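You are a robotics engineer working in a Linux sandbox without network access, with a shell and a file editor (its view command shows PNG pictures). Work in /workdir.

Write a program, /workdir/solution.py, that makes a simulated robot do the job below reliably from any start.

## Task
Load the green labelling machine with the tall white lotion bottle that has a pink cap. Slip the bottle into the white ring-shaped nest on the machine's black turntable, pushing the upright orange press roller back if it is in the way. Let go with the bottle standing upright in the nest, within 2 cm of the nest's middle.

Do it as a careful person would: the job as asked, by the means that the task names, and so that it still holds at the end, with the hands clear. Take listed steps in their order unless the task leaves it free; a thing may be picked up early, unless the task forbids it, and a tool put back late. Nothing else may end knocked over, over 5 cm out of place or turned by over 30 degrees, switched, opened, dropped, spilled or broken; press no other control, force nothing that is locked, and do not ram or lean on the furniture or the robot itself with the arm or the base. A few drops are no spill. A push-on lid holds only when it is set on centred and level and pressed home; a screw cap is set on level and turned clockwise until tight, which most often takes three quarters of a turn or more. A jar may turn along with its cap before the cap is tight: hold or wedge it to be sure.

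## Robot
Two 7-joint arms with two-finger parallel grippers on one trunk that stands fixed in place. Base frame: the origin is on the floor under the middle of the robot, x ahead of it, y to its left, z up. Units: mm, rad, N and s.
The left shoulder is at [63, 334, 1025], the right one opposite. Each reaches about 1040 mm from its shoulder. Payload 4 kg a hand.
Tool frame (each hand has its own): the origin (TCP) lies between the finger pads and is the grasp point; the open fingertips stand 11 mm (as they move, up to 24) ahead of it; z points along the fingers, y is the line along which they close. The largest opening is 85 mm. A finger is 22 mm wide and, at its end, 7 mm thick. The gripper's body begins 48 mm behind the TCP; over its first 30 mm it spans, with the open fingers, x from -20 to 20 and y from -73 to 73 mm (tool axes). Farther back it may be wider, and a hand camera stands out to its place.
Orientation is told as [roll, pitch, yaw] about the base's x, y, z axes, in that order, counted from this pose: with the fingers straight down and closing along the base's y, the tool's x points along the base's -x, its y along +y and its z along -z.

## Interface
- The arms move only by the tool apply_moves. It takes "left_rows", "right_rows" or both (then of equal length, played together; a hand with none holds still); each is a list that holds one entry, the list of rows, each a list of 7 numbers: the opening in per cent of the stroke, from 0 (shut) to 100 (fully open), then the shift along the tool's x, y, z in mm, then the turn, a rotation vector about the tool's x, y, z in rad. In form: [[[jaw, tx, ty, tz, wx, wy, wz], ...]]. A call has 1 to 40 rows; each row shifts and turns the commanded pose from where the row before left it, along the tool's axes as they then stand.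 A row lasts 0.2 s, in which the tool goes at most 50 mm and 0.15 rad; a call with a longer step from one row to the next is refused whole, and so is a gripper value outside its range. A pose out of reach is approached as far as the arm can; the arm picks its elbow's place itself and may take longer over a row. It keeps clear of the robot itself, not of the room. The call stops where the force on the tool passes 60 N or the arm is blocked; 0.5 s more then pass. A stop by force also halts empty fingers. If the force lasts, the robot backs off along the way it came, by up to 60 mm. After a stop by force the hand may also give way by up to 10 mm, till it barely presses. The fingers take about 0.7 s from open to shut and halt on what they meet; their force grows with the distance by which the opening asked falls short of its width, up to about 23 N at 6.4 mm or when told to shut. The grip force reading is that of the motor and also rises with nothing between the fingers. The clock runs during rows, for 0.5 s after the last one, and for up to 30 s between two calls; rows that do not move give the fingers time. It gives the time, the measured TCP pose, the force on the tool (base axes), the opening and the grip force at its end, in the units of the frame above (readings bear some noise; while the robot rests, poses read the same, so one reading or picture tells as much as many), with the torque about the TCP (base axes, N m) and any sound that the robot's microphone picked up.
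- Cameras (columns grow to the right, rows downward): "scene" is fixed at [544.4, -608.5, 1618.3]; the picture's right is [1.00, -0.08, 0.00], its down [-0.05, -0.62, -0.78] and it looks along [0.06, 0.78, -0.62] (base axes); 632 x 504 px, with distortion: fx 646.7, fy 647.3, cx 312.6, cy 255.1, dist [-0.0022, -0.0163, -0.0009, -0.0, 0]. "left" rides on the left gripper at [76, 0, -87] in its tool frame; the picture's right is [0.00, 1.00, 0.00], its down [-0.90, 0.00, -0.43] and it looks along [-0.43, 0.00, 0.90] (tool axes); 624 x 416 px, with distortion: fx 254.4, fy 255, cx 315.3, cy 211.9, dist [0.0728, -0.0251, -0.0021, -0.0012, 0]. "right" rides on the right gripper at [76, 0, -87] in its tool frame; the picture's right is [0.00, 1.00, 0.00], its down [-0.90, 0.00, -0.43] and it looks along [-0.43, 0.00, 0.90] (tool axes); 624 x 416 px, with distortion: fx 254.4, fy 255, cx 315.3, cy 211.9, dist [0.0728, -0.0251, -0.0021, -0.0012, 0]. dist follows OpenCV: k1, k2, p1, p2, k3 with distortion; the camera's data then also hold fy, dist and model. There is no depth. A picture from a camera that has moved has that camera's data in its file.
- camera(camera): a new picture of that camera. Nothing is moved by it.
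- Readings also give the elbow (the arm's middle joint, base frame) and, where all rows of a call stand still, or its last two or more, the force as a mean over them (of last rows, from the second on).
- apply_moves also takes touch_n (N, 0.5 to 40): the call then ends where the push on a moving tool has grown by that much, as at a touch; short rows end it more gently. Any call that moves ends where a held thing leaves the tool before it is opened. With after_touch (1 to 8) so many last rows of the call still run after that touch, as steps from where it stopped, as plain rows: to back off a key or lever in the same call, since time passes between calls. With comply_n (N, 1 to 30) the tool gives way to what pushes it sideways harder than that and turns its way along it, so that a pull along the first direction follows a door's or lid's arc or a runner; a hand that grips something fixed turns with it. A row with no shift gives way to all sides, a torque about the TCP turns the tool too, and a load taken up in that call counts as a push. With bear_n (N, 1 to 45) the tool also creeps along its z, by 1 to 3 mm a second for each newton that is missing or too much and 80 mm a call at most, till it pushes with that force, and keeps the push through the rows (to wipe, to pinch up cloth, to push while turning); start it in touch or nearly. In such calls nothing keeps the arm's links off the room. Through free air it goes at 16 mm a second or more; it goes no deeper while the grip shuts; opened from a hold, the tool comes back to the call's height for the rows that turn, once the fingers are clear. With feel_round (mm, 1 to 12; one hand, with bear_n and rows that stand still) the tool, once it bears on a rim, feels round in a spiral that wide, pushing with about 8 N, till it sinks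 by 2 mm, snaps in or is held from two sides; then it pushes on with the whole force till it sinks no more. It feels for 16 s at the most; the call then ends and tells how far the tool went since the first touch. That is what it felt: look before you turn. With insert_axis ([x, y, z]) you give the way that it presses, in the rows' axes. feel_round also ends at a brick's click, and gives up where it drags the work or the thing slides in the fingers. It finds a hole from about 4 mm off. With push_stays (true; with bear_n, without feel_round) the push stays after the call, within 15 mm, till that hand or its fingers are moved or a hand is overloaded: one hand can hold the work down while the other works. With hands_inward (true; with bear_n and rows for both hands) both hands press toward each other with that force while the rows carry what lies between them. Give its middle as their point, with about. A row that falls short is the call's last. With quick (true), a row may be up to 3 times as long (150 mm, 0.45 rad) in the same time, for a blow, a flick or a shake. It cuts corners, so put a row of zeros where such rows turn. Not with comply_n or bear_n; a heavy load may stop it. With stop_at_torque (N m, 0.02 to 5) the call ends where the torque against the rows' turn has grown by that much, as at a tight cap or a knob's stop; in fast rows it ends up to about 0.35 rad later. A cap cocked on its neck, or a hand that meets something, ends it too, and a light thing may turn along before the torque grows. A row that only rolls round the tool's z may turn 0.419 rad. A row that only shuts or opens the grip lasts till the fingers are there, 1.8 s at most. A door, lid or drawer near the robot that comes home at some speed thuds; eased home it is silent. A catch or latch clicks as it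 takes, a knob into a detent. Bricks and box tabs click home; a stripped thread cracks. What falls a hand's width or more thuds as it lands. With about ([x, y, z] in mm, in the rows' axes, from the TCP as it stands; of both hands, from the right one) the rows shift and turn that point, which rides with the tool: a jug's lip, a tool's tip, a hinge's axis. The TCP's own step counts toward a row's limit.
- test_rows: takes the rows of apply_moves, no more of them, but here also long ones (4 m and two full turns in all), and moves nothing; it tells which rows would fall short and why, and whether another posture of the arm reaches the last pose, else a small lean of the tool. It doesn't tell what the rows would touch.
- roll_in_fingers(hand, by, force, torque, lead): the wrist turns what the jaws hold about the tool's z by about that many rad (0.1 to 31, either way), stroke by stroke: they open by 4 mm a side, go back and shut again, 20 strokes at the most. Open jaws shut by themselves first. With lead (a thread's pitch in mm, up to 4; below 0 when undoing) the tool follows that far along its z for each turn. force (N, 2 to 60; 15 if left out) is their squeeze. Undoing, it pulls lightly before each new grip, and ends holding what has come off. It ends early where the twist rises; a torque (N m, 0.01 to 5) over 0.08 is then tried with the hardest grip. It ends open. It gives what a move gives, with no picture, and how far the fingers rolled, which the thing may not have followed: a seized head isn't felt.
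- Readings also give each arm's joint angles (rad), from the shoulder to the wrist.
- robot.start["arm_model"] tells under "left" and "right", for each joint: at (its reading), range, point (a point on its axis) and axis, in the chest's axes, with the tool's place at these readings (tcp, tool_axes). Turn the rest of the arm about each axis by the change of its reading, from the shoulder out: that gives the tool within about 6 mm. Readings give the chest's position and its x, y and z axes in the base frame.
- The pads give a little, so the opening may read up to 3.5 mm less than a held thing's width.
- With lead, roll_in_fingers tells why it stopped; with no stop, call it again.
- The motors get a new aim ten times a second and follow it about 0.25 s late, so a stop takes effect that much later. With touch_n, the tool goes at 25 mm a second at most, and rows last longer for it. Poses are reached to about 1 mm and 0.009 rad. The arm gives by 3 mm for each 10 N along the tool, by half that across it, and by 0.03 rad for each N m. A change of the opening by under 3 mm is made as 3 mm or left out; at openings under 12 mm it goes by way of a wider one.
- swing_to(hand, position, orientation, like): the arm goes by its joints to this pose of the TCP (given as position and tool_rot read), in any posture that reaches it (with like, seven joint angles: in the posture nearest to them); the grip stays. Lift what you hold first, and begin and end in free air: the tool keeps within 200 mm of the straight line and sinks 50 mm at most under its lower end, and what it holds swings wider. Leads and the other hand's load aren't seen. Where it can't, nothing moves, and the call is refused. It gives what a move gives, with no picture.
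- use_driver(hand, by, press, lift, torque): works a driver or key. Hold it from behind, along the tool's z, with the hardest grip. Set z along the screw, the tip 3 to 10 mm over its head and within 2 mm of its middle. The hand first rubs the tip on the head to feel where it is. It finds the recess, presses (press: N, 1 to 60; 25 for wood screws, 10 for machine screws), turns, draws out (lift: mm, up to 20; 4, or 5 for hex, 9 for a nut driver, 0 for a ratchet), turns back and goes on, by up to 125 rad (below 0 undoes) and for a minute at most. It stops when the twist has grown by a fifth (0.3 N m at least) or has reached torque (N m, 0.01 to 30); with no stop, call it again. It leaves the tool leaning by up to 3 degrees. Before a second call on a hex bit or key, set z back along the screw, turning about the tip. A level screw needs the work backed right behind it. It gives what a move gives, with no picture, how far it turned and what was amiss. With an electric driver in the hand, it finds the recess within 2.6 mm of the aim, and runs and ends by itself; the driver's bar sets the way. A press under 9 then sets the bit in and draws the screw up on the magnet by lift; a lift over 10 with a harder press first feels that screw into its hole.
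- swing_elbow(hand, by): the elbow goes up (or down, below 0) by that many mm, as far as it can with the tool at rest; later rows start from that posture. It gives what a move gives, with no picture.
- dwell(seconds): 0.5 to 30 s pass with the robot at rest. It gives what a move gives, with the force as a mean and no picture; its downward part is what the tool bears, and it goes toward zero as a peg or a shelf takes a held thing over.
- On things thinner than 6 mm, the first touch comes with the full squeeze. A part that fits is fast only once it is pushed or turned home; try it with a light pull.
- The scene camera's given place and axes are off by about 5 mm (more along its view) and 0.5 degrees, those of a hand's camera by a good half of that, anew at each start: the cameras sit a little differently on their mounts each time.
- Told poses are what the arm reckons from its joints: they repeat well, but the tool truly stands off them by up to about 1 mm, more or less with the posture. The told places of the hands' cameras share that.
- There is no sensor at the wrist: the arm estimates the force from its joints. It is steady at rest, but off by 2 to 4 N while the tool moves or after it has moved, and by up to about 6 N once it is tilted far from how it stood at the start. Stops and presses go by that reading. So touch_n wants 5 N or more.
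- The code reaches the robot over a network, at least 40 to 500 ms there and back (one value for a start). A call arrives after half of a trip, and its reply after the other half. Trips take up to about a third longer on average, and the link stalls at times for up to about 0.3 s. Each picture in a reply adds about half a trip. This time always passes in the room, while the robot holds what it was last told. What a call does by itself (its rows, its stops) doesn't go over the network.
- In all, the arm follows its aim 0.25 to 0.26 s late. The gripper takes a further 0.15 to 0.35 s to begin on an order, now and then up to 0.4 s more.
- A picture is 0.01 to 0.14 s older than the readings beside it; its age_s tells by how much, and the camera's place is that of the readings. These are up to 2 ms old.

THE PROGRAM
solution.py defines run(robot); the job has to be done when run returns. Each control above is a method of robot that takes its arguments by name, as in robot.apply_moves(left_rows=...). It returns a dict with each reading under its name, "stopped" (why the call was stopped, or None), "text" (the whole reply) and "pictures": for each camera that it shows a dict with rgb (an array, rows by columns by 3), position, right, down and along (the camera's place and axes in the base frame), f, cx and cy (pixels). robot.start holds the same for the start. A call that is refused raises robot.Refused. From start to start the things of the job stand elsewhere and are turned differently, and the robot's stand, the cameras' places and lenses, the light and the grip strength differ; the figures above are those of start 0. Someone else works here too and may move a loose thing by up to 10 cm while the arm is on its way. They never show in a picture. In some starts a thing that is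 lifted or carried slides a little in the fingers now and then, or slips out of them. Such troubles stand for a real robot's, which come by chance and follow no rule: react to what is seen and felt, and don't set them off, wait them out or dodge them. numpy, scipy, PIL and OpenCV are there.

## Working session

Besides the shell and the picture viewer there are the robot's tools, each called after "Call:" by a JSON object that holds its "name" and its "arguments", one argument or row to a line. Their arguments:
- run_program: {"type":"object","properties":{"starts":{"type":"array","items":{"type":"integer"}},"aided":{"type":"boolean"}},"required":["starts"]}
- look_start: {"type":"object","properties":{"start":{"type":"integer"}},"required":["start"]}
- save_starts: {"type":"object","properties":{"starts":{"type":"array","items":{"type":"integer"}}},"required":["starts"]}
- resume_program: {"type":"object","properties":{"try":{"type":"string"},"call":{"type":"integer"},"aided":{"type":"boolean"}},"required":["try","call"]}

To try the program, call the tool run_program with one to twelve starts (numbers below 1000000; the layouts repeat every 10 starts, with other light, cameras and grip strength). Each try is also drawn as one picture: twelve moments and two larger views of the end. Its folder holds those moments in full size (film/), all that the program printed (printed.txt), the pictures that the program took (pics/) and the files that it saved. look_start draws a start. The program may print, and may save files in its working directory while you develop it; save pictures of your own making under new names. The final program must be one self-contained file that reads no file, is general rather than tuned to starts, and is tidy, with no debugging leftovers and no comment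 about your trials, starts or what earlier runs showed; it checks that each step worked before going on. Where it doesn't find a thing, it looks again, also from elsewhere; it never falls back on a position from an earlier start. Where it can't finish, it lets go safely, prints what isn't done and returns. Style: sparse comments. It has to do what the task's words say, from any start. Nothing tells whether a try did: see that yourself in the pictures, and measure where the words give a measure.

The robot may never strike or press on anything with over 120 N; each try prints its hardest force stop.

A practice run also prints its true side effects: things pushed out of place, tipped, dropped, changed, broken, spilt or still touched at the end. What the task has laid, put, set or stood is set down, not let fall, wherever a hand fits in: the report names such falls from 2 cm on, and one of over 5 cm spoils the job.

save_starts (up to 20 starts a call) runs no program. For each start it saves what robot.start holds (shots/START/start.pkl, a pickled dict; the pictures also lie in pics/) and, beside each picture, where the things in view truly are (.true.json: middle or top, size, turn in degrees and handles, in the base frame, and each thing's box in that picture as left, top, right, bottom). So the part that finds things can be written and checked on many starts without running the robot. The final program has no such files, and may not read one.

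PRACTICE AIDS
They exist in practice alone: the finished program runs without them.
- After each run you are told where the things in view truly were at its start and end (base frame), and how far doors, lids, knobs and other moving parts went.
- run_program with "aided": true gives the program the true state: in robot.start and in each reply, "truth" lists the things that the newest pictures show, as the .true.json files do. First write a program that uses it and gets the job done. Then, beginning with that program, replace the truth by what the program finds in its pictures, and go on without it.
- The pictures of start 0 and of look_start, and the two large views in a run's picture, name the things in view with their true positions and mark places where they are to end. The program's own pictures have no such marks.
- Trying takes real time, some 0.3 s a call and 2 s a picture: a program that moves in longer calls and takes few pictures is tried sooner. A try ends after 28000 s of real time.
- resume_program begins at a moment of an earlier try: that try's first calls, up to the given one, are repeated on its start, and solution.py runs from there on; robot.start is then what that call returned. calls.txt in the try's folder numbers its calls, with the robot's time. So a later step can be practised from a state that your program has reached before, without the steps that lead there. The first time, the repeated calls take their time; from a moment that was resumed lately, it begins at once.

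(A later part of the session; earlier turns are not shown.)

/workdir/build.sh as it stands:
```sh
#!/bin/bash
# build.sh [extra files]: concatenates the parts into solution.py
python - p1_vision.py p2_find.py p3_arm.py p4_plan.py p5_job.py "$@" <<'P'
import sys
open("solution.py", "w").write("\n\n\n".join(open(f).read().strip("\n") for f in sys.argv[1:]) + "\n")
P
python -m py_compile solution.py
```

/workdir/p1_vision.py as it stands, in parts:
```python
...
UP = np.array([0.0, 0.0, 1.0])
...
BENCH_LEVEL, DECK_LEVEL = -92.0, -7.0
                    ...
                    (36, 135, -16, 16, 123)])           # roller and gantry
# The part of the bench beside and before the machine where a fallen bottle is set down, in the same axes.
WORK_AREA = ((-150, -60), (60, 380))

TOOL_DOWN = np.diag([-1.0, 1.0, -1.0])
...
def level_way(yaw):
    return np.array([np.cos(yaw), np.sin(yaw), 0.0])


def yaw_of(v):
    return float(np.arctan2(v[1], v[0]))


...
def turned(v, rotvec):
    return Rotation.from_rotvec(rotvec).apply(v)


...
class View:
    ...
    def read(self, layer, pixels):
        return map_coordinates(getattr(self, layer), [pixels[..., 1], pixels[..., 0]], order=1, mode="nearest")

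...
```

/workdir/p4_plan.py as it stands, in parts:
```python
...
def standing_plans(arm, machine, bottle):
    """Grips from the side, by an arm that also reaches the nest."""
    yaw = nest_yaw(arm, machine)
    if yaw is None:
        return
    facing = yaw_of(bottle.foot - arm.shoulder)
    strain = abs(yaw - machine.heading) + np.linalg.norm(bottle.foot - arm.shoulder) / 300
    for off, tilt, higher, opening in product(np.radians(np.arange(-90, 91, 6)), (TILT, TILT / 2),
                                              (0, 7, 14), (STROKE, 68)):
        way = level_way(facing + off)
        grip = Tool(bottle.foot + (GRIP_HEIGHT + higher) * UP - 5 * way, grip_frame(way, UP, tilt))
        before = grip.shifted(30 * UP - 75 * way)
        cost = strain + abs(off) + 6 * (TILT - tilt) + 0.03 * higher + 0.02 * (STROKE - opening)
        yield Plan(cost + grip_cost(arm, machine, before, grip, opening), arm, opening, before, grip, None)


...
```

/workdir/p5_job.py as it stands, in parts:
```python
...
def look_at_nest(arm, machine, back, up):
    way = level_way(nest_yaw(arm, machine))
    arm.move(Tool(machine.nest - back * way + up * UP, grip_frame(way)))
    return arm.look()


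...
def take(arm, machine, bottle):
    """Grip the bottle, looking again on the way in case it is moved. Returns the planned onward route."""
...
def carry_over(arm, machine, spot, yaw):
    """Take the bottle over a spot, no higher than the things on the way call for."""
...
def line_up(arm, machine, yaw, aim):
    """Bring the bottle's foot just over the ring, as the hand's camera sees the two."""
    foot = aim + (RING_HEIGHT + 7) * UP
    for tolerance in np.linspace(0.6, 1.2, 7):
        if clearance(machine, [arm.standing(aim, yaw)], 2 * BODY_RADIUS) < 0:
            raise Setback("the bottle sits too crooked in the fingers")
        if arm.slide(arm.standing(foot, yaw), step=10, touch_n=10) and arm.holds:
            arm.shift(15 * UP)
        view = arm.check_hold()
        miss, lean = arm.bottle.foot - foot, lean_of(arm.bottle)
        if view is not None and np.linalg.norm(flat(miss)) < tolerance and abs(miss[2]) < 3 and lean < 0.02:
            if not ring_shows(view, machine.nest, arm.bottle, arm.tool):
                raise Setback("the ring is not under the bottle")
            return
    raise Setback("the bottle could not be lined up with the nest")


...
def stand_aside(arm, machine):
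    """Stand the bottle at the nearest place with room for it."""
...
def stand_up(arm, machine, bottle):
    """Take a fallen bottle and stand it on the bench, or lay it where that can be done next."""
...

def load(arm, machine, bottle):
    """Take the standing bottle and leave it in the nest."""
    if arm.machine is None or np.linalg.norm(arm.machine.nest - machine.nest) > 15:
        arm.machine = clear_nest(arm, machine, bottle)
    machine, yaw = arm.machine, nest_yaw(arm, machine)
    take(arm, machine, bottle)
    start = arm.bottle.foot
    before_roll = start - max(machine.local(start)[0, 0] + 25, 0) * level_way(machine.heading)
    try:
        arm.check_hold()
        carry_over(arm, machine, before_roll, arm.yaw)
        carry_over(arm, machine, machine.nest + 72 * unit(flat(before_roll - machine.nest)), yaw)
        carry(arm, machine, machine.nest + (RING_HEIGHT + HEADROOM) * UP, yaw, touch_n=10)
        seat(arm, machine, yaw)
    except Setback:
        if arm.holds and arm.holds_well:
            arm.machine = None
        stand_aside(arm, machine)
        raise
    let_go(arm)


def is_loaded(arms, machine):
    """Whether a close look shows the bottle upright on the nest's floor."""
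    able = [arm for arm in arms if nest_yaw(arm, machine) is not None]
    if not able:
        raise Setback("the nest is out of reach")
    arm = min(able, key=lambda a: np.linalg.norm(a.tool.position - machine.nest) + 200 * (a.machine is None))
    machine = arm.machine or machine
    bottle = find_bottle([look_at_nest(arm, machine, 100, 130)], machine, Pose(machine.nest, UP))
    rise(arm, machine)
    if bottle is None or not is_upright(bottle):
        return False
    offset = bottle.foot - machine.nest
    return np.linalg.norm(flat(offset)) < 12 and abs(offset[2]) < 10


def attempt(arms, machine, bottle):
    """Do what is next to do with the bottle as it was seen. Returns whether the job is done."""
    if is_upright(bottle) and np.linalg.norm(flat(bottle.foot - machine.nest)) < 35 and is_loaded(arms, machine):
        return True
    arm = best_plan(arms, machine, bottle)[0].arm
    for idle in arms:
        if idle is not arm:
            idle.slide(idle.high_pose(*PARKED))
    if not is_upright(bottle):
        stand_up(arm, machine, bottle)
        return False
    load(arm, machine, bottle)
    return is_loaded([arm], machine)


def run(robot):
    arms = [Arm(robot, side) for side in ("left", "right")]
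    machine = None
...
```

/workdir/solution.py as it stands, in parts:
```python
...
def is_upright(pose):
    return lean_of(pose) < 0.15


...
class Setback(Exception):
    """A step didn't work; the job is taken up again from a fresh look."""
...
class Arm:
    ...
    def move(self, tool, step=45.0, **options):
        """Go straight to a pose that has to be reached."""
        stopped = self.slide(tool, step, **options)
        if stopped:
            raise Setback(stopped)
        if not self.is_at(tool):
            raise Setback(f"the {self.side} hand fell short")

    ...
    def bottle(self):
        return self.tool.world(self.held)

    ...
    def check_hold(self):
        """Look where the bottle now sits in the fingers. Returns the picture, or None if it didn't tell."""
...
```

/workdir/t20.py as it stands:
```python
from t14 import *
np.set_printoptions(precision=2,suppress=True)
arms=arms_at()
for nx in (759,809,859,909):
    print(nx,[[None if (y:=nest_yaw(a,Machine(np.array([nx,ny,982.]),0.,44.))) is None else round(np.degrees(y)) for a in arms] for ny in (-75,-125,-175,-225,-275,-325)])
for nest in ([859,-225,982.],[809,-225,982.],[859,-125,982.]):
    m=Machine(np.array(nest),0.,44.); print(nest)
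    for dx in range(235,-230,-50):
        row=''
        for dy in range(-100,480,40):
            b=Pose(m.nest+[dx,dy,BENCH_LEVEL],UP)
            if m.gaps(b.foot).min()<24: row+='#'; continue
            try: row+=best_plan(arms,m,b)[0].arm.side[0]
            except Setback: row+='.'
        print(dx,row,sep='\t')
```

```bash
cd /workdir && python - <<'E'
def sub(f,old,new):
    p=open(f).read(); assert p.count(old)==1,(f,old); open(f,'w').write(p.replace(old,new))
sub('p1_vision.py','''# The part of the bench beside and before the machine where a fallen bottle is set down, in the same axes.
WORK_AREA = ((-150, -60), (60, 380))
''','''# In the same axes: the part of the bench where a fallen bottle is set down, and a spot that both hands reach.
WORK_AREA = ((-150, -60), (60, 380))
RELAY_SPOT = (-130, 280, BENCH_LEVEL)
''')
sub('p4_plan.py','''    """Grips from the side, by an arm that also reaches the nest."""
    yaw = nest_yaw(arm, machine)
    if yaw is None:
        return
    facing = yaw_of(bottle.foot - arm.shoulder)
    strain = abs(yaw - machine.heading) + np.linalg.norm(bottle.foot - arm.shoulder) / 300
''','''    """Grips from the side; those of an arm that doesn't reach the nest come last."""
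    yaw, facing = nest_yaw(arm, machine), yaw_of(bottle.foot - arm.shoulder)
    strain = (20 if yaw is None else abs(yaw - machine.heading)) + np.linalg.norm(bottle.foot - arm.shoulder) / 300
''')
sub('p5_job.py','''    way = level_way(nest_yaw(arm, machine))
    arm.move(''','''    yaw = nest_yaw(arm, machine)
    if yaw is None:
        raise Setback(f"the nest is out of the {arm.side} hand's reach")
    way = level_way(yaw)
    arm.move(''')
sub('p5_job.py','np.linspace(0.6, 1.2, 7)','np.linspace(0.6, 1.5, 7)')
sub('p5_job.py','''def load(arm, machine, bottle):''','''def relay(arm, machine, bottle):
    """Take the standing bottle to where the other hand can fetch it."""
    take(arm, machine, bottle)
    try:
        arm.check_hold()
        carry_over(arm, machine, machine.nest + turned(RELAY_SPOT, machine.heading * UP), arm.yaw)
    finally:
        stand_aside(arm, machine)


def load(arm, machine, bottle):''')
sub('p5_job.py','''    able = [arm for arm in arms if nest_yaw(arm, machine) is not None]
    if not able:
        raise Setback("the nest is out of reach")
    arm = min(able,''','''    able = [arm for arm in arms if nest_yaw(arm, machine) is not None] or arms
    arm = min(able,''')
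sub('p5_job.py','''    if not is_upright(bottle):
        stand_up(arm, machine, bottle)
        return False
    load(arm, machine, bottle)
    return is_loaded([arm], machine)
''','''    if not is_upright(bottle):
        stand_up(arm, machine, bottle)
    elif nest_yaw(arm, machine) is None:
        relay(arm, machine, bottle)
    else:
        load(arm, machine, bottle)
        return is_loaded([arm], machine)
    return False
''')
E
cat > dev_relay.py <<'E'
_nest_yaw = nest_yaw
def nest_yaw(arm, machine):
    return None if arm.side == "left" else _nest_yaw(arm, machine)
E
./build.sh && awk 'length>120{print FNR}' solution.py; python t20.py | tail -33; ./build.sh dev_tail.py dev_relay.py
```

```text
[859, -225, 982.0]
235	...............
185	#########.lllll
135	#########.lllll
85	#########lrrrll
35	#########lrrrrr
-15	#########rrrrrr
-65	#########rrrrrr
-115	rrrrrrrrrrrrrrr
-165	rrrrrrrrrrrrrrr
-215	rrrrrrrrrrrrrrr
[809, -225, 982.0]
235	..........lllll
185	#########llllll
135	#########llllll
85	#########llrrll
35	#########llrrll
-15	#########llrrll
-65	#########lrrrll
-115	rrrrrrrrrrrrrrr
-165	rrrrrrrrrrrrrrr
-215	rrrrrrrrrrrrrrr
[859, -125, 982.0]
235	...............
185	#########.lllll
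135	#########.lllll
85	#########llllll
35	#########llllll
-15	#########llllll
-65	#########llllll
-115	rrrrrrrllllllll
-165	rrrrrrrrlllllll
-215	rrrrrrrrrrrrlll
```

Call:
{"name": "run_program", "arguments": {
  "starts": [80,90,82,88],
  "aided": true
}}

```text
start 80: the program ran to its end; ended at 172 s after 118 calls; force stops 0; side effects: none; picture: runs/021_start80/film.png
truly, at the start (base frame, mm): lotion bottle middle [944.0, 210.0, 960.0], turned 65.0 degrees; bottle labeller turntable nest top [809.0, -125.0, 982.0], turned -90.0 degrees
truly, at the end (base frame, mm): lotion bottle middle [809.0, -125.0, 1052.0], turned 36.0 degrees; bottle labeller turntable nest top [809.0, -125.0, 982.0], turned -90.0 degrees; bottle labeller press roller middle [856.0, -125.0, 1049.0], slid to -0.0 (shut 0.0, open 26.0); bottle labeller turntable middle [809.0, -125.0, 982.0], turned to -0.0 degrees (shut 0.0, open 360.0); bottle labeller crank middle [809.0, -294.0, 981.0], turned to -0.0 degrees (shut 0.0, open 360.0); bottle labeller middle [859.0, -80.0, 997.0], turned -90.0 degrees; fitted label roll middle [899.0, 30.0, 1000.0], turned -90.0 degrees; checkweigher power switch middle [797.0, 380.0, 932.0], turned to -0.0 degrees (shut 0.0, open 24.0); checkweigher tare key middle [797.0, 425.0, 932.0], slid to -0.0 (shut 0.0, open 3.0); blister sealer temp dial middle [782.0, -500.0, 956.0], turned to 0.0 degrees (shut 0.0, open 70.0)
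truly, parts that move: checkweigher power switch turns from 0 (shut) to 24 (open) degrees: -0 at the start, -0 to -0 on the way, -0 at the end; bottle labeller crank turns from 0 (shut) to 360 (open) degrees: -0 at the start, -0 to -0 on the way, -0 at the end; bottle labeller press roller slides from 0 (shut) to 26 (open) mm: -0 at the start, -0 to -0 on the way, -0 at the end; bottle labeller turntable turns from 0 (shut) to 360 (open) degrees: -0 at the start, -0 to -0 on the way, -0 at the end; blister sealer temp dial turns from 0 (shut) to 70 (open) degrees: 0 at the start, 0 to 0 on the way, 0 at the end; blister sealer power switch turns from 0 (shut) to 24 (open) degrees: -0 at the start, -0 to -0 on the way, -0 at the end; checkweigher tare key slides from 0 (shut) to 3 (open) mm: -0 at the start, -0 to -0 on the way, -0 at the end; checkweigher platter slides from 0 (shut) to 5 (open) mm: 0.5 at the start, 0.5 to 0.5 on the way, 0.5 at the end
Setback: stopped in row 5 (right hand): the held thing left the tool; the commanded pose is now the measured one.
Done: the bottle stands in the nest.

start 90: the program ran to its end; ended at 151 s after 86 calls; force stops 0; side effects: none; picture: runs/021_start90/film.png
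truly, at the start (base frame, mm): lotion bottle middle [944.0, 210.0, 960.0], turned 65.0 degrees; bottle labeller turntable nest top [809.0, -125.0, 982.0], turned -90.0 degrees
truly, at the end (base frame, mm): lotion bottle middle [809.0, -125.0, 1052.0], turned 30.0 degrees; bottle labeller turntable nest top [809.0, -125.0, 982.0], turned -90.0 degrees; bottle labeller press roller middle [856.0, -125.0, 1049.0], slid to -0.0 (shut 0.0, open 26.0); bottle labeller turntable middle [809.0, -125.0, 982.0], turned to -0.0 degrees (shut 0.0, open 360.0); bottle labeller crank middle [809.0, -294.0, 981.0], turned to -0.0 degrees (shut 0.0, open 360.0); bottle labeller middle [859.0, -80.0, 997.0], turned -90.0 degrees; fitted label roll middle [899.0, 30.0, 1000.0], turned -90.0 degrees; checkweigher power switch middle [797.0, 380.0, 932.0], turned to -0.0 degrees (shut 0.0, open 24.0); checkweigher tare key middle [797.0, 425.0, 932.0], slid to -0.0 (shut 0.0, open 3.0); blister sealer temp dial middle [782.0, -500.0, 956.0], turned to 0.0 degrees (shut 0.0, open 70.0)
truly, parts that move: checkweigher power switch turns from 0 (shut) to 24 (open) degrees: -0 at the start, -0 to -0 on the way, -0 at the end; bottle labeller crank turns from 0 (shut) to 360 (open) degrees: -0 at the start, -0 to -0 on the way, -0 at the end; bottle labeller press roller slides from 0 (shut) to 26 (open) mm: -0 at the start, -0 to -0 on the way, -0 at the end; bottle labeller turntable turns from 0 (shut) to 360 (open) degrees: -0 at the start, -0 to -0 on the way, -0 at the end; blister sealer temp dial turns from 0 (shut) to 70 (open) degrees: 0 at the start, 0 to 0 on the way, 0 at the end; blister sealer power switch turns from 0 (shut) to 24 (open) degrees: -0 at the start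, -0 to -0 on the way, -0 at the end; checkweigher tare key slides from 0 (shut) to 3 (open) mm: -0 at the start, -0 to -0 on the way, -0 at the end; checkweigher platter slides from 0 (shut) to 5 (open) mm: 0.5 at the start, 0.5 to 0.5 on the way, 0.5 at the end
Done: the bottle stands in the nest.

start 82: the program ran to its end; ended at 88 s after 53 calls; force stops 0; side effects: none; picture: runs/021_start82/film.png
truly, at the start (base frame, mm): lotion bottle middle [844.0, 218.0, 960.0], turned -164.0 degrees; bottle labeller turntable nest top [809.0, -125.0, 982.0], turned -90.0 degrees
truly, at the end (base frame, mm): lotion bottle middle [809.0, -125.0, 1052.0], turned 169.0 degrees; bottle labeller turntable nest top [809.0, -125.0, 982.0], turned -90.0 degrees; bottle labeller press roller middle [856.0, -125.0, 1049.0], slid to -0.0 (shut 0.0, open 26.0); bottle labeller turntable middle [809.0, -125.0, 982.0], turned to -0.0 degrees (shut 0.0, open 360.0); bottle labeller crank middle [809.0, -294.0, 981.0], turned to -0.0 degrees (shut 0.0, open 360.0); bottle labeller middle [859.0, -80.0, 997.0], turned -90.0 degrees; fitted label roll middle [899.0, 30.0, 1000.0], turned -90.0 degrees; checkweigher power switch middle [796.0, 380.0, 932.0], turned to -0.0 degrees (shut 0.0, open 24.0); checkweigher tare key middle [797.0, 425.0, 932.0], slid to -0.0 (shut 0.0, open 3.0); blister sealer temp dial middle [782.0, -500.0, 956.0], turned to 0.0 degrees (shut 0.0, open 70.0)
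truly, parts that move: checkweigher power switch turns from 0 (shut) to 24 (open) degrees: -0 at the start, -0 to -0 on the way, -0 at the end; bottle labeller crank turns from 0 (shut) to 360 (open) degrees: -0 at the start, -0 to -0 on the way, -0 at the end; bottle labeller press roller slides from 0 (shut) to 26 (open) mm: -0 at the start, -0 to -0 on the way, -0 at the end; bottle labeller turntable turns from 0 (shut) to 360 (open) degrees: -0 at the start, -0 to -0 on the way, -0 at the end; checkweigher tare key slides from 0 (shut) to 3 (open) mm: -0 at the start, -0 to -0 on the way, -0 at the end; blister sealer temp dial turns from 0 (shut) to 70 (open) degrees: 0 at the start, 0 to 0 on the way, 0 at the end; narrow labelling cabinet drawer slides from 0 (shut) to 360 (open) mm: 0 at the start, 0 to 0 on the way, 0 at the end; checkweigher platter slides from 0 (shut) to 5 (open) mm: 0.5 at the start, 0.5 to 0.5 on the way, 0.5 at the end
Done: the bottle stands in the nest.

start 88: the program ran to its end; ended at 116 s after 83 calls; force stops 0; side effects: none; picture: runs/021_start88/film.png
truly, at the start (base frame, mm): lotion bottle middle [815.0, 141.0, 960.0], turned 70.0 degrees; bottle labeller turntable nest top [759.0, -125.0, 982.0], turned -90.0 degrees
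truly, at the end (base frame, mm): lotion bottle middle [758.0, -125.0, 1052.0], turned 29.0 degrees; bottle labeller turntable nest top [759.0, -125.0, 982.0], turned -90.0 degrees; bottle labeller press roller middle [806.0, -125.0, 1049.0], slid to -0.0 (shut 0.0, open 26.0); bottle labeller turntable middle [759.0, -125.0, 982.0], turned to 0.0 degrees (shut 0.0, open 360.0); bottle labeller crank middle [759.0, -294.0, 981.0], turned to 0.0 degrees (shut 0.0, open 360.0); bottle labeller middle [809.0, -80.0, 997.0], turned -90.0 degrees; fitted label roll middle [849.0, 30.0, 1000.0], turned -90.0 degrees; checkweigher power switch middle [747.0, 380.0, 932.0], turned to -0.0 degrees (shut 0.0, open 24.0); checkweigher tare key middle [747.0, 425.0, 932.0], slid to -0.0 (shut 0.0, open 3.0); blister sealer temp dial middle [732.0, -500.0, 956.0], turned to 0.0 degrees (shut 0.0, open 70.0); cream pot middle [609.0, 680.0, 921.0], turned -90.0 degrees
truly, parts that move: checkweigher power switch turns from 0 (shut) to 24 (open) degrees: -0 at the start, -0 to -0 on the way, -0 at the end; checkweigher tare key slides from 0 (shut) to 3 (open) mm: -0 at the start, -0 to -0 on the way, -0 at the end; bottle labeller crank turns from 0 (shut) to 360 (open) degrees: -0 at the start, -0 to -0 on the way, 0 at the end; bottle labeller press roller slides from 0 (shut) to 26 (open) mm: -0 at the start, -0 to -0 on the way, -0 at the end; bottle labeller turntable turns from 0 (shut) to 360 (open) degrees: -0 at the start, -0 to -0 on the way, 0 at the end; blister sealer temp dial turns from 0 (shut) to 70 (open) degrees: 0 at the start, 0 to 0 on the way, 0 at the end; blister sealer power switch turns from 0 (shut) to 24 (open) degrees: -0 at the start, -0 to -0 on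 the way, -0 at the end; checkweigher platter slides from 0 (shut) to 5 (open) mm: 0.5 at the start, 0.5 to 0.5 on the way, 0.5 at the end
Done: the bottle stands in the nest.
```

```bash
cd /workdir && grep -c relay runs/021*/trace.txt; grep -iE "leant|struck|blocked" runs/021*/trace.txt | cut -c1-200; python ev2.py '021*'; ./build.sh && md5sum solution.py && grep -nE "truth|open\(|pickle|_before|trace" solution.py; awk 'length>120{print FNR}' solution.py; tail -48 solution.py | head -24
```

```text
runs/021_start80/trace.txt:27
runs/021_start82/trace.txt:0
runs/021_start88/trace.txt:23
runs/021_start90/trace.txt:25
== 021_start80
20:l g29.8  84@0s 104@2s (let go 15s)
64:r g29.7  84@0s SLIP@5s carry [685, 112, 1081] w38.3 thud (let go 6s) -> [695.0, 118.0, 960.0] 0
95:r g30.3  84@0s (let go 19s)
== 021_start82
26:r g28.1  82@0s (let go 30s)
== 021_start88
17:l g23.2  82@0s (let go 11s)
56:r g23.1  83@0s (let go 22s)
== 021_start90
20:l g38.5  83@0s (let go 16s)
59:r g38.9  83@0s (let go 29s)
677f381bda5d0e963b024dc8821d90c1  solution.py
    machine = arm.machine or machine
    bottle = find_bottle([look_at_nest(arm, machine, 100, 130)], machine, Pose(machine.nest, UP))
    rise(arm, machine)
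    if bottle is None or not is_upright(bottle):
        return False
    offset = bottle.foot - machine.nest
    return np.linalg.norm(flat(offset)) < 12 and abs(offset[2]) < 10


def attempt(arms, machine, bottle):
    """Do what is next to do with the bottle as it was seen. Returns whether the job is done."""
    if is_upright(bottle) and np.linalg.norm(flat(bottle.foot - machine.nest)) < 35 and is_loaded(arms, machine):
        return True
    arm = best_plan(arms, machine, bottle)[0].arm
    for idle in arms:
        if idle is not arm:
            idle.slide(idle.high_pose(*PARKED))
    if not is_upright(bottle):
        stand_up(arm, machine, bottle)
    elif nest_yaw(arm, machine) is None:
        relay(arm, machine, bottle)
    else:
        load(arm, machine, bottle)
        return is_loaded([arm], machine)
```

Call:
{"name": "run_program", "arguments": {
  "starts": [4410,5521,6632,7743,8854,9965,10076,11187,12298,13309,14411,15526]
}}

```text
start 4410: the program ran to its end; ended at 89 s after 52 calls; force stops 0; side effects: none; picture: runs/022_start4410/film.png
truly, at the start (base frame, mm): lotion bottle middle [944.0, 210.0, 960.0], turned 65.0 degrees; bottle labeller turntable nest top [809.0, -125.0, 982.0], turned -90.0 degrees
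truly, at the end (base frame, mm): lotion bottle middle [810.0, -126.0, 1052.0], turned 78.0 degrees; bottle labeller turntable nest top [809.0, -125.0, 982.0], turned -90.0 degrees; bottle labeller press roller middle [856.0, -125.0, 1049.0], slid to -0.0 (shut 0.0, open 26.0); bottle labeller turntable middle [809.0, -125.0, 982.0], turned to 0.0 degrees (shut 0.0, open 360.0); bottle labeller crank middle [809.0, -294.0, 981.0], turned to 0.0 degrees (shut 0.0, open 360.0); bottle labeller middle [859.0, -80.0, 997.0], turned -90.0 degrees; fitted label roll middle [899.0, 30.0, 1000.0], turned -90.0 degrees; blister sealer temp dial middle [782.0, -500.0, 956.0], turned to 0.0 degrees (shut 0.0, open 70.0); blister sealer power switch middle [790.0, -565.0, 952.0], turned to -0.0 degrees (shut 0.0, open 24.0)
truly, parts that move: checkweigher power switch turns from 0 (shut) to 24 (open) degrees: -0 at the start, -0 to -0 on the way, -0 at the end; bottle labeller crank turns from 0 (shut) to 360 (open) degrees: -0 at the start, -0 to -0 on the way, 0 at the end; bottle labeller press roller slides from 0 (shut) to 26 (open) mm: -0 at the start, -0 to -0 on the way, -0 at the end; bottle labeller turntable turns from 0 (shut) to 360 (open) degrees: -0 at the start, -0 to -0 on the way, 0 at the end; blister sealer temp dial turns from 0 (shut) to 70 (open) degrees: 0 at the start, 0 to 0 on the way, 0 at the end; blister sealer power switch turns from 0 (shut) to 24 (open) degrees: -0 at the start, -0 to -0 on the way, -0 at the end; narrow labelling cabinet drawer slides from 0 (shut) to 360 (open) mm: 0 at the start, 0 to 0 on the way, 0 at the end; checkweigher tare key slides from 0 (shut) to 3 (open) mm: -0 at the start, -0 to -0 on the way, -0 at the end
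Done: the bottle stands in the nest.

start 5521: the program ran to its end; ended at 127 s after 76 calls; force stops 0; side effects: none; picture: runs/022_start5521/film.png
truly, at the start (base frame, mm): lotion bottle middle [703.0, 135.0, 960.0], turned -66.0 degrees; bottle labeller turntable nest top [759.0, -225.0, 982.0], turned -90.0 degrees; cream pot middle [609.0, 580.0, 921.0], turned -90.0 degrees
truly, at the end (base frame, mm): lotion bottle middle [758.0, -226.0, 1052.0], turned -43.0 degrees; bottle labeller turntable nest top [759.0, -225.0, 982.0], turned -90.0 degrees; bottle labeller press roller middle [806.0, -225.0, 1049.0], slid to -0.0 (shut 0.0, open 26.0); bottle labeller turntable middle [759.0, -225.0, 982.0], turned to -0.0 degrees (shut 0.0, open 360.0); bottle labeller middle [809.0, -180.0, 997.0], turned -90.0 degrees; bottle labeller crank middle [759.0, -394.0, 981.0], turned to -0.0 degrees (shut 0.0, open 360.0); fitted label roll middle [849.0, -70.0, 1000.0], turned -90.0 degrees; blister sealer temp dial middle [732.0, -600.0, 956.0], turned to 0.0 degrees (shut 0.0, open 70.0); blister sealer power switch middle [740.0, -665.0, 952.0], turned to -0.0 degrees (shut 0.0, open 24.0)
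truly, parts that move: checkweigher power switch turns from 0 (shut) to 24 (open) degrees: -0 at the start, -0 to -0 on the way, -0 at the end; checkweigher tare key slides from 0 (shut) to 3 (open) mm: -0 at the start, -0 to -0 on the way, -0 at the end; bottle labeller press roller slides from 0 (shut) to 26 (open) mm: -0 at the start, -0 to -0 on the way, -0 at the end; bottle labeller turntable turns from 0 (shut) to 360 (open) degrees: -0 at the start, -0 to -0 on the way, -0 at the end; bottle labeller crank turns from 0 (shut) to 360 (open) degrees: -0 at the start, -0 to -0 on the way, -0 at the end; blister sealer temp dial turns from 0 (shut) to 70 (open) degrees: 0 at the start, 0 to 0 on the way, 0 at the end; blister sealer power switch turns from 0 (shut) to 24 (open) degrees: -0 at the start, -0 to -0 on the way, -0 at the end; narrow labelling cabinet drawer slides from 0 (shut) to 360 (open) mm: 0 at the start, 0 to 0 on the way, 0 at the end
Setback: stopped in row 5 (left hand): the held thing left the tool; the commanded pose is now the measured one.
Done: the bottle stands in the nest.

start 6632: the program ran to its end; ended at 81 s after 52 calls; force stops 0; side effects: none; picture: runs/022_start6632/film.png
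truly, at the start (base frame, mm): lotion bottle middle [844.0, 218.0, 960.0], turned -164.0 degrees; bottle labeller turntable nest top [809.0, -125.0, 982.0], turned -90.0 degrees
truly, at the end (base frame, mm): lotion bottle middle [809.0, -125.0, 1052.0], turned -154.0 degrees; bottle labeller turntable nest top [809.0, -125.0, 982.0], turned -90.0 degrees; bottle labeller press roller middle [856.0, -125.0, 1049.0], slid to -0.0 (shut 0.0, open 26.0); bottle labeller turntable middle [809.0, -125.0, 982.0], turned to 0.0 degrees (shut 0.0, open 360.0); bottle labeller crank middle [809.0, -294.0, 981.0], turned to 0.0 degrees (shut 0.0, open 360.0); bottle labeller middle [859.0, -80.0, 997.0], turned -90.0 degrees; fitted label roll middle [899.0, 30.0, 1000.0], turned -90.0 degrees; blister sealer temp dial middle [782.0, -500.0, 956.0], turned to 0.0 degrees (shut 0.0, open 70.0); blister sealer power switch middle [790.0, -565.0, 952.0], turned to -0.0 degrees (shut 0.0, open 24.0)
truly, parts that move: checkweigher power switch turns from 0 (shut) to 24 (open) degrees: -0 at the start, -0 to -0 on the way, -0 at the end; bottle labeller crank turns from 0 (shut) to 360 (open) degrees: -0 at the start, -0 to -0 on the way, 0 at the end; bottle labeller press roller slides from 0 (shut) to 26 (open) mm: -0 at the start, -0 to -0 on the way, -0 at the end; bottle labeller turntable turns from 0 (shut) to 360 (open) degrees: -0 at the start, -0 to -0 on the way, 0 at the end; blister sealer temp dial turns from 0 (shut) to 70 (open) degrees: 0 at the start, 0 to 0 on the way, 0 at the end; blister sealer power switch turns from 0 (shut) to 24 (open) degrees: -0 at the start, -0 to -0 on the way, -0 at the end; narrow labelling cabinet drawer slides from 0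 (shut) to 360 (open) mm: 0 at the start, 0 to 0 on the way, 0 at the end; checkweigher tare key slides from 0 (shut) to 3 (open) mm: -0 at the start, -0 to -0 on the way, -0 at the end
Done: the bottle stands in the nest.

start 7743: the program ran to its end; ended at 73 s after 50 calls; force stops 0; side effects: none; picture: runs/022_start7743/film.png
truly, at the start (base frame, mm): lotion bottle middle [666.0, 180.0, 960.0], turned -30.0 degrees; bottle labeller turntable nest top [859.0, -125.0, 982.0], turned -90.0 degrees
truly, at the end (base frame, mm): lotion bottle middle [859.0, -126.0, 1052.0], turned -70.0 degrees; bottle labeller turntable nest top [859.0, -125.0, 982.0], turned -90.0 degrees; bottle labeller press roller middle [906.0, -125.0, 1049.0], slid to -0.0 (shut 0.0, open 26.0); bottle labeller turntable middle [859.0, -125.0, 982.0], turned to 0.0 degrees (shut 0.0, open 360.0); bottle labeller crank middle [859.0, -294.0, 981.0], turned to 0.0 degrees (shut 0.0, open 360.0); bottle labeller middle [909.0, -80.0, 997.0], turned -90.0 degrees; fitted label roll middle [949.0, 30.0, 1000.0], turned -90.0 degrees; checkweigher power switch middle [847.0, 380.0, 932.0], turned to -0.0 degrees (shut 0.0, open 24.0); checkweigher tare key middle [847.0, 425.0, 932.0], slid to -0.0 (shut 0.0, open 3.0); blister sealer temp dial middle [832.0, -500.0, 956.0], turned to 0.0 degrees (shut 0.0, open 70.0)
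truly, parts that move: bottle labeller crank turns from 0 (shut) to 360 (open) degrees: -0 at the start, -0 to -0 on the way, 0 at the end; bottle labeller turntable turns from 0 (shut) to 360 (open) degrees: -0 at the start, -0 to -0 on the way, 0 at the end; bottle labeller press roller slides from 0 (shut) to 26 (open) mm: -0 at the start, -0 to -0 on the way, -0 at the end; checkweigher power switch turns from 0 (shut) to 24 (open) degrees: -0 at the start, -0 to -0 on the way, -0 at the end; checkweigher tare key slides from 0 (shut) to 3 (open) mm: -0 at the start, -0 to -0 on the way, -0 at the end; blister sealer temp dial turns from 0 (shut) to 70 (open) degrees: 0 at the start, 0 to 0 on the way, 0 at the end; narrow labelling cabinet drawer slides from 0 (shut) to 360 (open) mm: 0 at the start, 0 to 0 on the way, 0 at the end; wide labelling cabinet right drawer slides from 0 (shut) to 360 (open) mm: 0 at the start, 0 to 0 on the way, 0 at the end
Done: the bottle stands in the nest.

start 8854: the program ran to its end; ended at 90 s after 48 calls; force stops 0; side effects: none; picture: runs/022_start8854/film.png
truly, at the start (base frame, mm): lotion bottle middle [724.0, 156.0, 960.0], turned 44.0 degrees; bottle labeller turntable nest top [809.0, -175.0, 982.0], turned -90.0 degrees; cream pot middle [659.0, 630.0, 921.0], turned -90.0 degrees
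truly, at the end (base frame, mm): lotion bottle middle [809.0, -174.0, 1052.0], turned 48.0 degrees; bottle labeller turntable nest top [809.0, -175.0, 982.0], turned -90.0 degrees; bottle labeller press roller middle [856.0, -175.0, 1049.0], slid to -0.0 (shut 0.0, open 26.0); bottle labeller turntable middle [809.0, -175.0, 982.0], turned to 0.0 degrees (shut 0.0, open 360.0); bottle labeller middle [859.0, -130.0, 997.0], turned -90.0 degrees; bottle labeller crank middle [809.0, -344.0, 981.0], turned to 0.0 degrees (shut 0.0, open 360.0); fitted label roll middle [899.0, -20.0, 1000.0], turned -90.0 degrees; blister sealer temp dial middle [782.0, -550.0, 956.0], turned to 0.0 degrees (shut 0.0, open 70.0); blister sealer power switch middle [790.0, -615.0, 952.0], turned to -0.0 degrees (shut 0.0, open 24.0)
truly, parts that move: checkweigher power switch turns from 0 (shut) to 24 (open) degrees: -0 at the start, -0 to -0 on the way, -0 at the end; checkweigher tare key slides from 0 (shut) to 3 (open) mm: -0 at the start, -0 to -0 on the way, -0 at the end; bottle labeller press roller slides from 0 (shut) to 26 (open) mm: -0 at the start, -0 to -0 on the way, -0 at the end; bottle labeller turntable turns from 0 (shut) to 360 (open) degrees: -0 at the start, -0 to -0 on the way, 0 at the end; bottle labeller crank turns from 0 (shut) to 360 (open) degrees: -0 at the start, -0 to -0 on the way, 0 at the end; blister sealer temp dial turns from 0 (shut) to 70 (open) degrees: 0 at the start, 0 to 0 on the way, 0 at the end; blister sealer power switch turns from 0 (shut) to 24 (open) degrees: -0 at the start, -0 to -0 on the way, -0 at the end; narrow labelling cabinet drawer slides from 0 (shut) to 360 (open) mm: 0 at the start, 0 to 0 on the way, 0 at the end
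Done: the bottle stands in the nest.

start 9965: the program ran to its end; ended at 71 s after 48 calls; force stops 0; side effects: none; picture: runs/022_start9965/film.png
truly, at the start (base frame, mm): lotion bottle middle [640.0, 1.0, 960.0], turned -48.0 degrees; bottle labeller turntable nest top [809.0, -125.0, 982.0], turned -90.0 degrees
truly, at the end (base frame, mm): lotion bottle middle [809.0, -124.0, 1052.0], turned -18.0 degrees; bottle labeller turntable nest top [809.0, -125.0, 982.0], turned -90.0 degrees; bottle labeller press roller middle [856.0, -125.0, 1049.0], slid to -0.0 (shut 0.0, open 26.0); bottle labeller turntable middle [809.0, -125.0, 982.0], turned to 0.0 degrees (shut 0.0, open 360.0); bottle labeller crank middle [809.0, -294.0, 981.0], turned to 0.0 degrees (shut 0.0, open 360.0); bottle labeller middle [859.0, -80.0, 997.0], turned -90.0 degrees; fitted label roll middle [899.0, 30.0, 1000.0], turned -90.0 degrees; blister sealer temp dial middle [782.0, -500.0, 956.0], turned to 0.0 degrees (shut 0.0, open 70.0); blister sealer power switch middle [790.0, -565.0, 952.0], turned to -0.0 degrees (shut 0.0, open 24.0)
truly, parts that move: checkweigher power switch turns from 0 (shut) to 24 (open) degrees: -0 at the start, -0 to -0 on the way, -0 at the end; bottle labeller crank turns from 0 (shut) to 360 (open) degrees: -0 at the start, -0 to -0 on the way, 0 at the end; bottle labeller press roller slides from 0 (shut) to 26 (open) mm: -0 at the start, -0 to -0 on the way, -0 at the end; bottle labeller turntable turns from 0 (shut) to 360 (open) degrees: -0 at the start, -0 to -0 on the way, 0 at the end; blister sealer temp dial turns from 0 (shut) to 70 (open) degrees: 0 at the start, 0 to 0 on the way, 0 at the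 end; blister sealer power switch turns from 0 (shut) to 24 (open) degrees: -0 at the start, -0 to -0 on the way, -0 at the end; narrow labelling cabinet drawer slides from 0 (shut) to 360 (open) mm: 0 at the start, 0 to 0 on the way, 0 at the end; checkweigher tare key slides from 0 (shut) to 3 (open) mm: -0 at the start, -0 to -0 on the way, -0 at the end
Done: the bottle stands in the nest.

start 10076: the program ran to its end; ended at 84 s after 50 calls; force stops 0; side effects: none; picture: runs/022_start10076/film.png
truly, at the start (base frame, mm): lotion bottle middle [776.0, 158.0, 960.0], turned 61.0 degrees; bottle labeller turntable nest top [809.0, -225.0, 982.0], turned -90.0 degrees
truly, at the end (base frame, mm): lotion bottle middle [808.0, -225.0, 1052.0], turned 53.0 degrees; bottle labeller turntable nest top [809.0, -225.0, 982.0], turned -90.0 degrees; bottle labeller press roller middle [856.0, -225.0, 1049.0], slid to -0.0 (shut 0.0, open 26.0); bottle labeller turntable middle [809.0, -225.0, 982.0], turned to -0.0 degrees (shut 0.0, open 360.0); bottle labeller middle [859.0, -180.0, 997.0], turned -90.0 degrees; fitted label roll middle [899.0, -70.0, 1000.0], turned -90.0 degrees; bottle labeller crank middle [809.0, -394.0, 981.0], turned to -0.0 degrees (shut 0.0, open 360.0); blister sealer temp dial middle [782.0, -600.0, 956.0], turned to 0.0 degrees (shut 0.0, open 70.0)
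truly, parts that move: checkweigher power switch turns from 0 (shut) to 24 (open) degrees: -0 at the start, -0 to -0 on the way, -0 at the end; checkweigher tare key slides from 0 (shut) to 3 (open) mm: -0 at the start, -0 to -0 on the way, -0 at the end; bottle labeller press roller slides from 0 (shut) to 26 (open) mm: -0 at the start, -0 to -0 on the way, -0 at the end; bottle labeller turntable turns from 0 (shut) to 360 (open) degrees: -0 at the start, -0 to -0 on the way, -0 at the end; bottle labeller crank turns from 0 (shut) to 360 (open) degrees: -0 at the start, -0 to -0 on the way, -0 at the end; blister sealer temp dial turns from 0 (shut) to 70 (open) degrees: 0 at the start, 0 to 0 on the way, 0 at the end; narrow labelling cabinet drawer slides from 0 (shut) to 360 (open) mm: 0 at the start, 0 to 0 on the way, 0 at the end; checkweigher platter slides from 0 (shut) to 5 (open) mm: 0.5 at the start, 0.5 to 0.5 on the way, 0.5 at the end
Done: the bottle stands in the nest.

start 11187: the program ran to its end; ended at 82 s after 51 calls; force stops 0; side effects: none; picture: runs/022_start11187/film.png
truly, at the start (base frame, mm): lotion bottle middle [638.0, -61.0, 960.0], turned 52.0 degrees; bottle labeller turntable nest top [809.0, -225.0, 982.0], turned -90.0 degrees
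truly, at the end (base frame, mm): lotion bottle middle [809.0, -224.0, 1052.0], turned 45.0 degrees; bottle labeller turntable nest top [809.0, -225.0, 982.0], turned -90.0 degrees; bottle labeller press roller middle [856.0, -225.0, 1049.0], slid to -0.0 (shut 0.0, open 26.0); bottle labeller turntable middle [809.0, -225.0, 982.0], turned to 0.0 degrees (shut 0.0, open 360.0); bottle labeller crank middle [809.0, -394.0, 981.0], turned to 0.0 degrees (shut 0.0, open 360.0); bottle labeller middle [859.0, -180.0, 997.0], turned -90.0 degrees; fitted label roll middle [899.0, -70.0, 1000.0], turned -90.0 degrees; cream pot middle [659.0, 580.0, 921.0], turned -90.0 degrees; checkweigher tare key middle [797.0, 325.0, 932.0], slid to -0.0 (shut 0.0, open 3.0); checkweigher power switch middle [797.0, 280.0, 932.0], turned to -0.0 degrees (shut 0.0, open 24.0); cream pot middle [759.0, 580.0, 921.0], turned -90.0 degrees; blister sealer temp dial middle [782.0, -600.0, 956.0], turned to 0.0 degrees (shut 0.0, open 70.0)
truly, parts that move: checkweigher power switch turns from 0 (shut) to 24 (open) degrees: -0 at the start, -0 to -0 on the way, -0 at the end; checkweigher tare key slides from 0 (shut) to 3 (open) mm: -0 at the start, -0 to -0 on the way, -0 at the end; bottle labeller press roller slides from 0 (shut) to 26 (open) mm: -0 at the start, -0 to -0 on the way, -0 at the end; bottle labeller turntable turns from 0 (shut) to 360 (open) degrees: -0 at the start, -0 to -0 on the way, 0 at the end; bottle labeller crank turns from 0 (shut) to 360 (open) degrees: -0 at the start, -0 to -0 on the way, 0 at the end; blister sealer temp dial turns from 0 (shut) to 70 (open) degrees: 0 at the start, 0 to 0 on the way, 0 at the end; narrow labelling cabinet drawer slides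 from 0 (shut) to 360 (open) mm: 0 at the start, 0 to 0 on the way, 0 at the end; narrow labelling cabinet key turns from 0 (shut) to 90 (open) degrees: -0 at the start, -0 to -0 on the way, -0 at the end
Done: the bottle stands in the nest.

start 12298: the program ran to its end; ended at 89 s after 55 calls; force stops 0; side effects: none; picture: runs/022_start12298/film.png
truly, at the start (base frame, mm): lotion bottle middle [815.0, 141.0, 960.0], turned 70.0 degrees; bottle labeller turntable nest top [759.0, -125.0, 982.0], turned -90.0 degrees
truly, at the end (base frame, mm): lotion bottle middle [758.0, -126.0, 1052.0], turned 133.0 degrees; bottle labeller turntable nest top [759.0, -125.0, 982.0], turned -90.0 degrees; bottle labeller press roller middle [806.0, -125.0, 1049.0], slid to -0.0 (shut 0.0, open 26.0); bottle labeller turntable middle [759.0, -125.0, 982.0], turned to -0.0 degrees (shut 0.0, open 360.0); bottle labeller crank middle [759.0, -294.0, 981.0], turned to -0.0 degrees (shut 0.0, open 360.0); bottle labeller middle [809.0, -80.0, 997.0], turned -90.0 degrees; fitted label roll middle [849.0, 30.0, 1000.0], turned -90.0 degrees; blister sealer power switch middle [740.0, -565.0, 952.0], turned to -0.0 degrees (shut 0.0, open 24.0)
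truly, parts that move: checkweigher power switch turns from 0 (shut) to 24 (open) degrees: -0 at the start, -0 to -0 on the way, -0 at the end; checkweigher tare key slides from 0 (shut) to 3 (open) mm: -0 at the start, -0 to -0 on the way, -0 at the end; bottle labeller crank turns from 0 (shut) to 360 (open) degrees: -0 at the start, -0 to -0 on the way, -0 at the end; bottle labeller press roller slides from 0 (shut) to 26 (open) mm: -0 at the start, -0 to -0 on the way, -0 at the end; bottle labeller turntable turns from 0 (shut) to 360 (open) degrees: -0 at the start, -0 to -0 on the way, -0 at the end; blister sealer temp dial turns from 0 (shut) to 70 (open) degrees: 0 at the start, 0 to 0 on the way, 0 at the end; blister sealer power switch turns from 0 (shut) to 24 (open) degrees: -0 at the start, -0 to -0 on the way, -0 at the end; narrow labelling cabinet drawer slides from 0 (shut) to 360 (open) mm: 0 at the start, 0 to 0 on the way, 0 at the end
Done: the bottle stands in the nest.

start 13309: the program ran to its end; ended at 82 s after 51 calls; force stops 0; side effects: none; picture: runs/022_start13309/film.png
truly, at the start (base frame, mm): lotion bottle middle [595.0, -57.0, 960.0], turned -171.0 degrees; bottle labeller turntable nest top [809.0, -225.0, 982.0], turned -90.0 degrees
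truly, at the end (base frame, mm): lotion bottle middle [810.0, -224.0, 1052.0], turned -168.0 degrees; bottle labeller turntable nest top [809.0, -225.0, 982.0], turned -90.0 degrees; bottle labeller press roller middle [856.0, -225.0, 1049.0], slid to -0.0 (shut 0.0, open 26.0); bottle labeller turntable middle [809.0, -225.0, 982.0], turned to -0.0 degrees (shut 0.0, open 360.0); bottle labeller crank middle [809.0, -394.0, 981.0], turned to -0.0 degrees (shut 0.0, open 360.0); bottle labeller middle [859.0, -180.0, 997.0], turned -90.0 degrees; fitted label roll middle [899.0, -70.0, 1000.0], turned -90.0 degrees; cream pot middle [659.0, 580.0, 921.0], turned -90.0 degrees; checkweigher tare key middle [797.0, 325.0, 932.0], slid to -0.0 (shut 0.0, open 3.0); checkweigher power switch middle [797.0, 280.0, 932.0], turned to -0.0 degrees (shut 0.0, open 24.0); cream pot middle [759.0, 580.0, 921.0], turned -90.0 degrees; blister sealer temp dial middle [782.0, -600.0, 956.0], turned to 0.0 degrees (shut 0.0, open 70.0)
truly, parts that move: checkweigher power switch turns from 0 (shut) to 24 (open) degrees: -0 at the start, -0 to -0 on the way, -0 at the end; checkweigher tare key slides from 0 (shut) to 3 (open) mm: -0 at the start, -0 to -0 on the way, -0 at the end; bottle labeller press roller slides from 0 (shut) to 26 (open) mm: -0 at the start, -0 to -0 on the way, -0 at the end; bottle labeller turntable turns from 0 (shut) to 360 (open) degrees: -0 at the start, -0 to -0 on the way, -0 at the end; bottle labeller crank turns from 0 (shut) to 360 (open) degrees: -0 at the start, -0 to -0 on the way, -0 at the end; blister sealer temp dial turns from 0 (shut) to 70 (open) degrees: 0 at the start, 0 to 0 on the way, 0 at the end; narrow labelling cabinet drawer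 slides from 0 (shut) to 360 (open) mm: 0 at the start, 0 to 0 on the way, 0 at the end; narrow labelling cabinet key turns from 0 (shut) to 90 (open) degrees: -0 at the start, -0 to -0 on the way, -0 at the end
Done: the bottle stands in the nest.

start 14411: the program ran to its end; ended at 81 s after 48 calls; force stops 0; side effects: none; picture: runs/022_start14411/film.png
truly, at the start (base frame, mm): lotion bottle middle [703.0, 135.0, 960.0], turned -66.0 degrees; bottle labeller turntable nest top [759.0, -225.0, 982.0], turned -90.0 degrees
truly, at the end (base frame, mm): lotion bottle middle [759.0, -225.0, 1052.0], turned -59.0 degrees; bottle labeller turntable nest top [759.0, -225.0, 982.0], turned -90.0 degrees; bottle labeller press roller middle [806.0, -225.0, 1049.0], slid to -0.0 (shut 0.0, open 26.0); bottle labeller turntable middle [759.0, -225.0, 982.0], turned to -0.0 degrees (shut 0.0, open 360.0); bottle labeller middle [809.0, -180.0, 997.0], turned -90.0 degrees; bottle labeller crank middle [759.0, -394.0, 981.0], turned to -0.0 degrees (shut 0.0, open 360.0); fitted label roll middle [849.0, -70.0, 1000.0], turned -90.0 degrees; blister sealer temp dial middle [732.0, -600.0, 956.0], turned to 0.0 degrees (shut 0.0, open 70.0); blister sealer power switch middle [740.0, -665.0, 952.0], turned to -0.0 degrees (shut 0.0, open 24.0)
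truly, parts that move: checkweigher power switch turns from 0 (shut) to 24 (open) degrees: -0 at the start, -0 to -0 on the way, -0 at the end; checkweigher tare key slides from 0 (shut) to 3 (open) mm: -0 at the start, -0 to -0 on the way, -0 at the end; bottle labeller press roller slides from 0 (shut) to 26 (open) mm: -0 at the start, -0 to -0 on the way, -0 at the end; bottle labeller turntable turns from 0 (shut) to 360 (open) degrees: -0 at the start, -0 to -0 on the way, -0 at the end; bottle labeller crank turns from 0 (shut) to 360 (open) degrees: -0 at the start, -0 to -0 on the way, -0 at the end; blister sealer temp dial turns from 0 (shut) to 70 (open) degrees: 0 at the start, 0 to 0 on the way, 0 at the end; blister sealer power switch turns from 0 (shut) to 24 (open) degrees: -0 at the start, -0 to -0 on the way, -0 at the end; narrow labelling cabinet drawer slides from 0 (shut) to 360 (open) mm: 0 at the start, 0 to 0 on the way, 0 at the end
Done: the bottle stands in the nest.

start 15526: the program ran to its end; ended at 83 s after 50 calls; force stops 0; side effects: none; picture: runs/022_start15526/film.png
truly, at the start (base frame, mm): lotion bottle middle [776.0, 158.0, 960.0], turned 61.0 degrees; bottle labeller turntable nest top [809.0, -225.0, 982.0], turned -90.0 degrees; cream pot middle [659.0, 580.0, 921.0], turned -90.0 degrees
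truly, at the end (base frame, mm): lotion bottle middle [809.0, -226.0, 1052.0], turned 51.0 degrees; bottle labeller turntable nest top [809.0, -225.0, 982.0], turned -90.0 degrees; bottle labeller press roller middle [856.0, -225.0, 1049.0], slid to -0.0 (shut 0.0, open 26.0); bottle labeller turntable middle [809.0, -225.0, 982.0], turned to 0.0 degrees (shut 0.0, open 360.0); bottle labeller middle [859.0, -180.0, 997.0], turned -90.0 degrees; fitted label roll middle [899.0, -70.0, 1000.0], turned -90.0 degrees; bottle labeller crank middle [809.0, -394.0, 981.0], turned to 0.0 degrees (shut 0.0, open 360.0); blister sealer temp dial middle [782.0, -600.0, 956.0], turned to 0.0 degrees (shut 0.0, open 70.0)
truly, parts that move: checkweigher power switch turns from 0 (shut) to 24 (open) degrees: -0 at the start, -0 to -0 on the way, -0 at the end; checkweigher tare key slides from 0 (shut) to 3 (open) mm: -0 at the start, -0 to -0 on the way, -0 at the end; bottle labeller press roller slides from 0 (shut) to 26 (open) mm: -0 at the start, -0 to -0 on the way, -0 at the end; bottle labeller turntable turns from 0 (shut) to 360 (open) degrees: -0 at the start, -0 to -0 on the way, 0 at the end; bottle labeller crank turns from 0 (shut) to 360 (open) degrees: -0 at the start, -0 to -0 on the way, 0 at the end; blister sealer temp dial turns from 0 (shut) to 70 (open) degrees: 0 at the start, 0 to 0 on the way, 0 at the end; narrow labelling cabinet drawer slides from 0 (shut) to 360 (open) mm: 0 at the start, 0 to 0 on the way, 0 at the end; checkweigher platter slides from 0 (shut) to 5 (open) mm: 0.5 at the start, 0.5 to 0.5 on the way, 0.5 at the end
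Done: the bottle stands in the nest.
```

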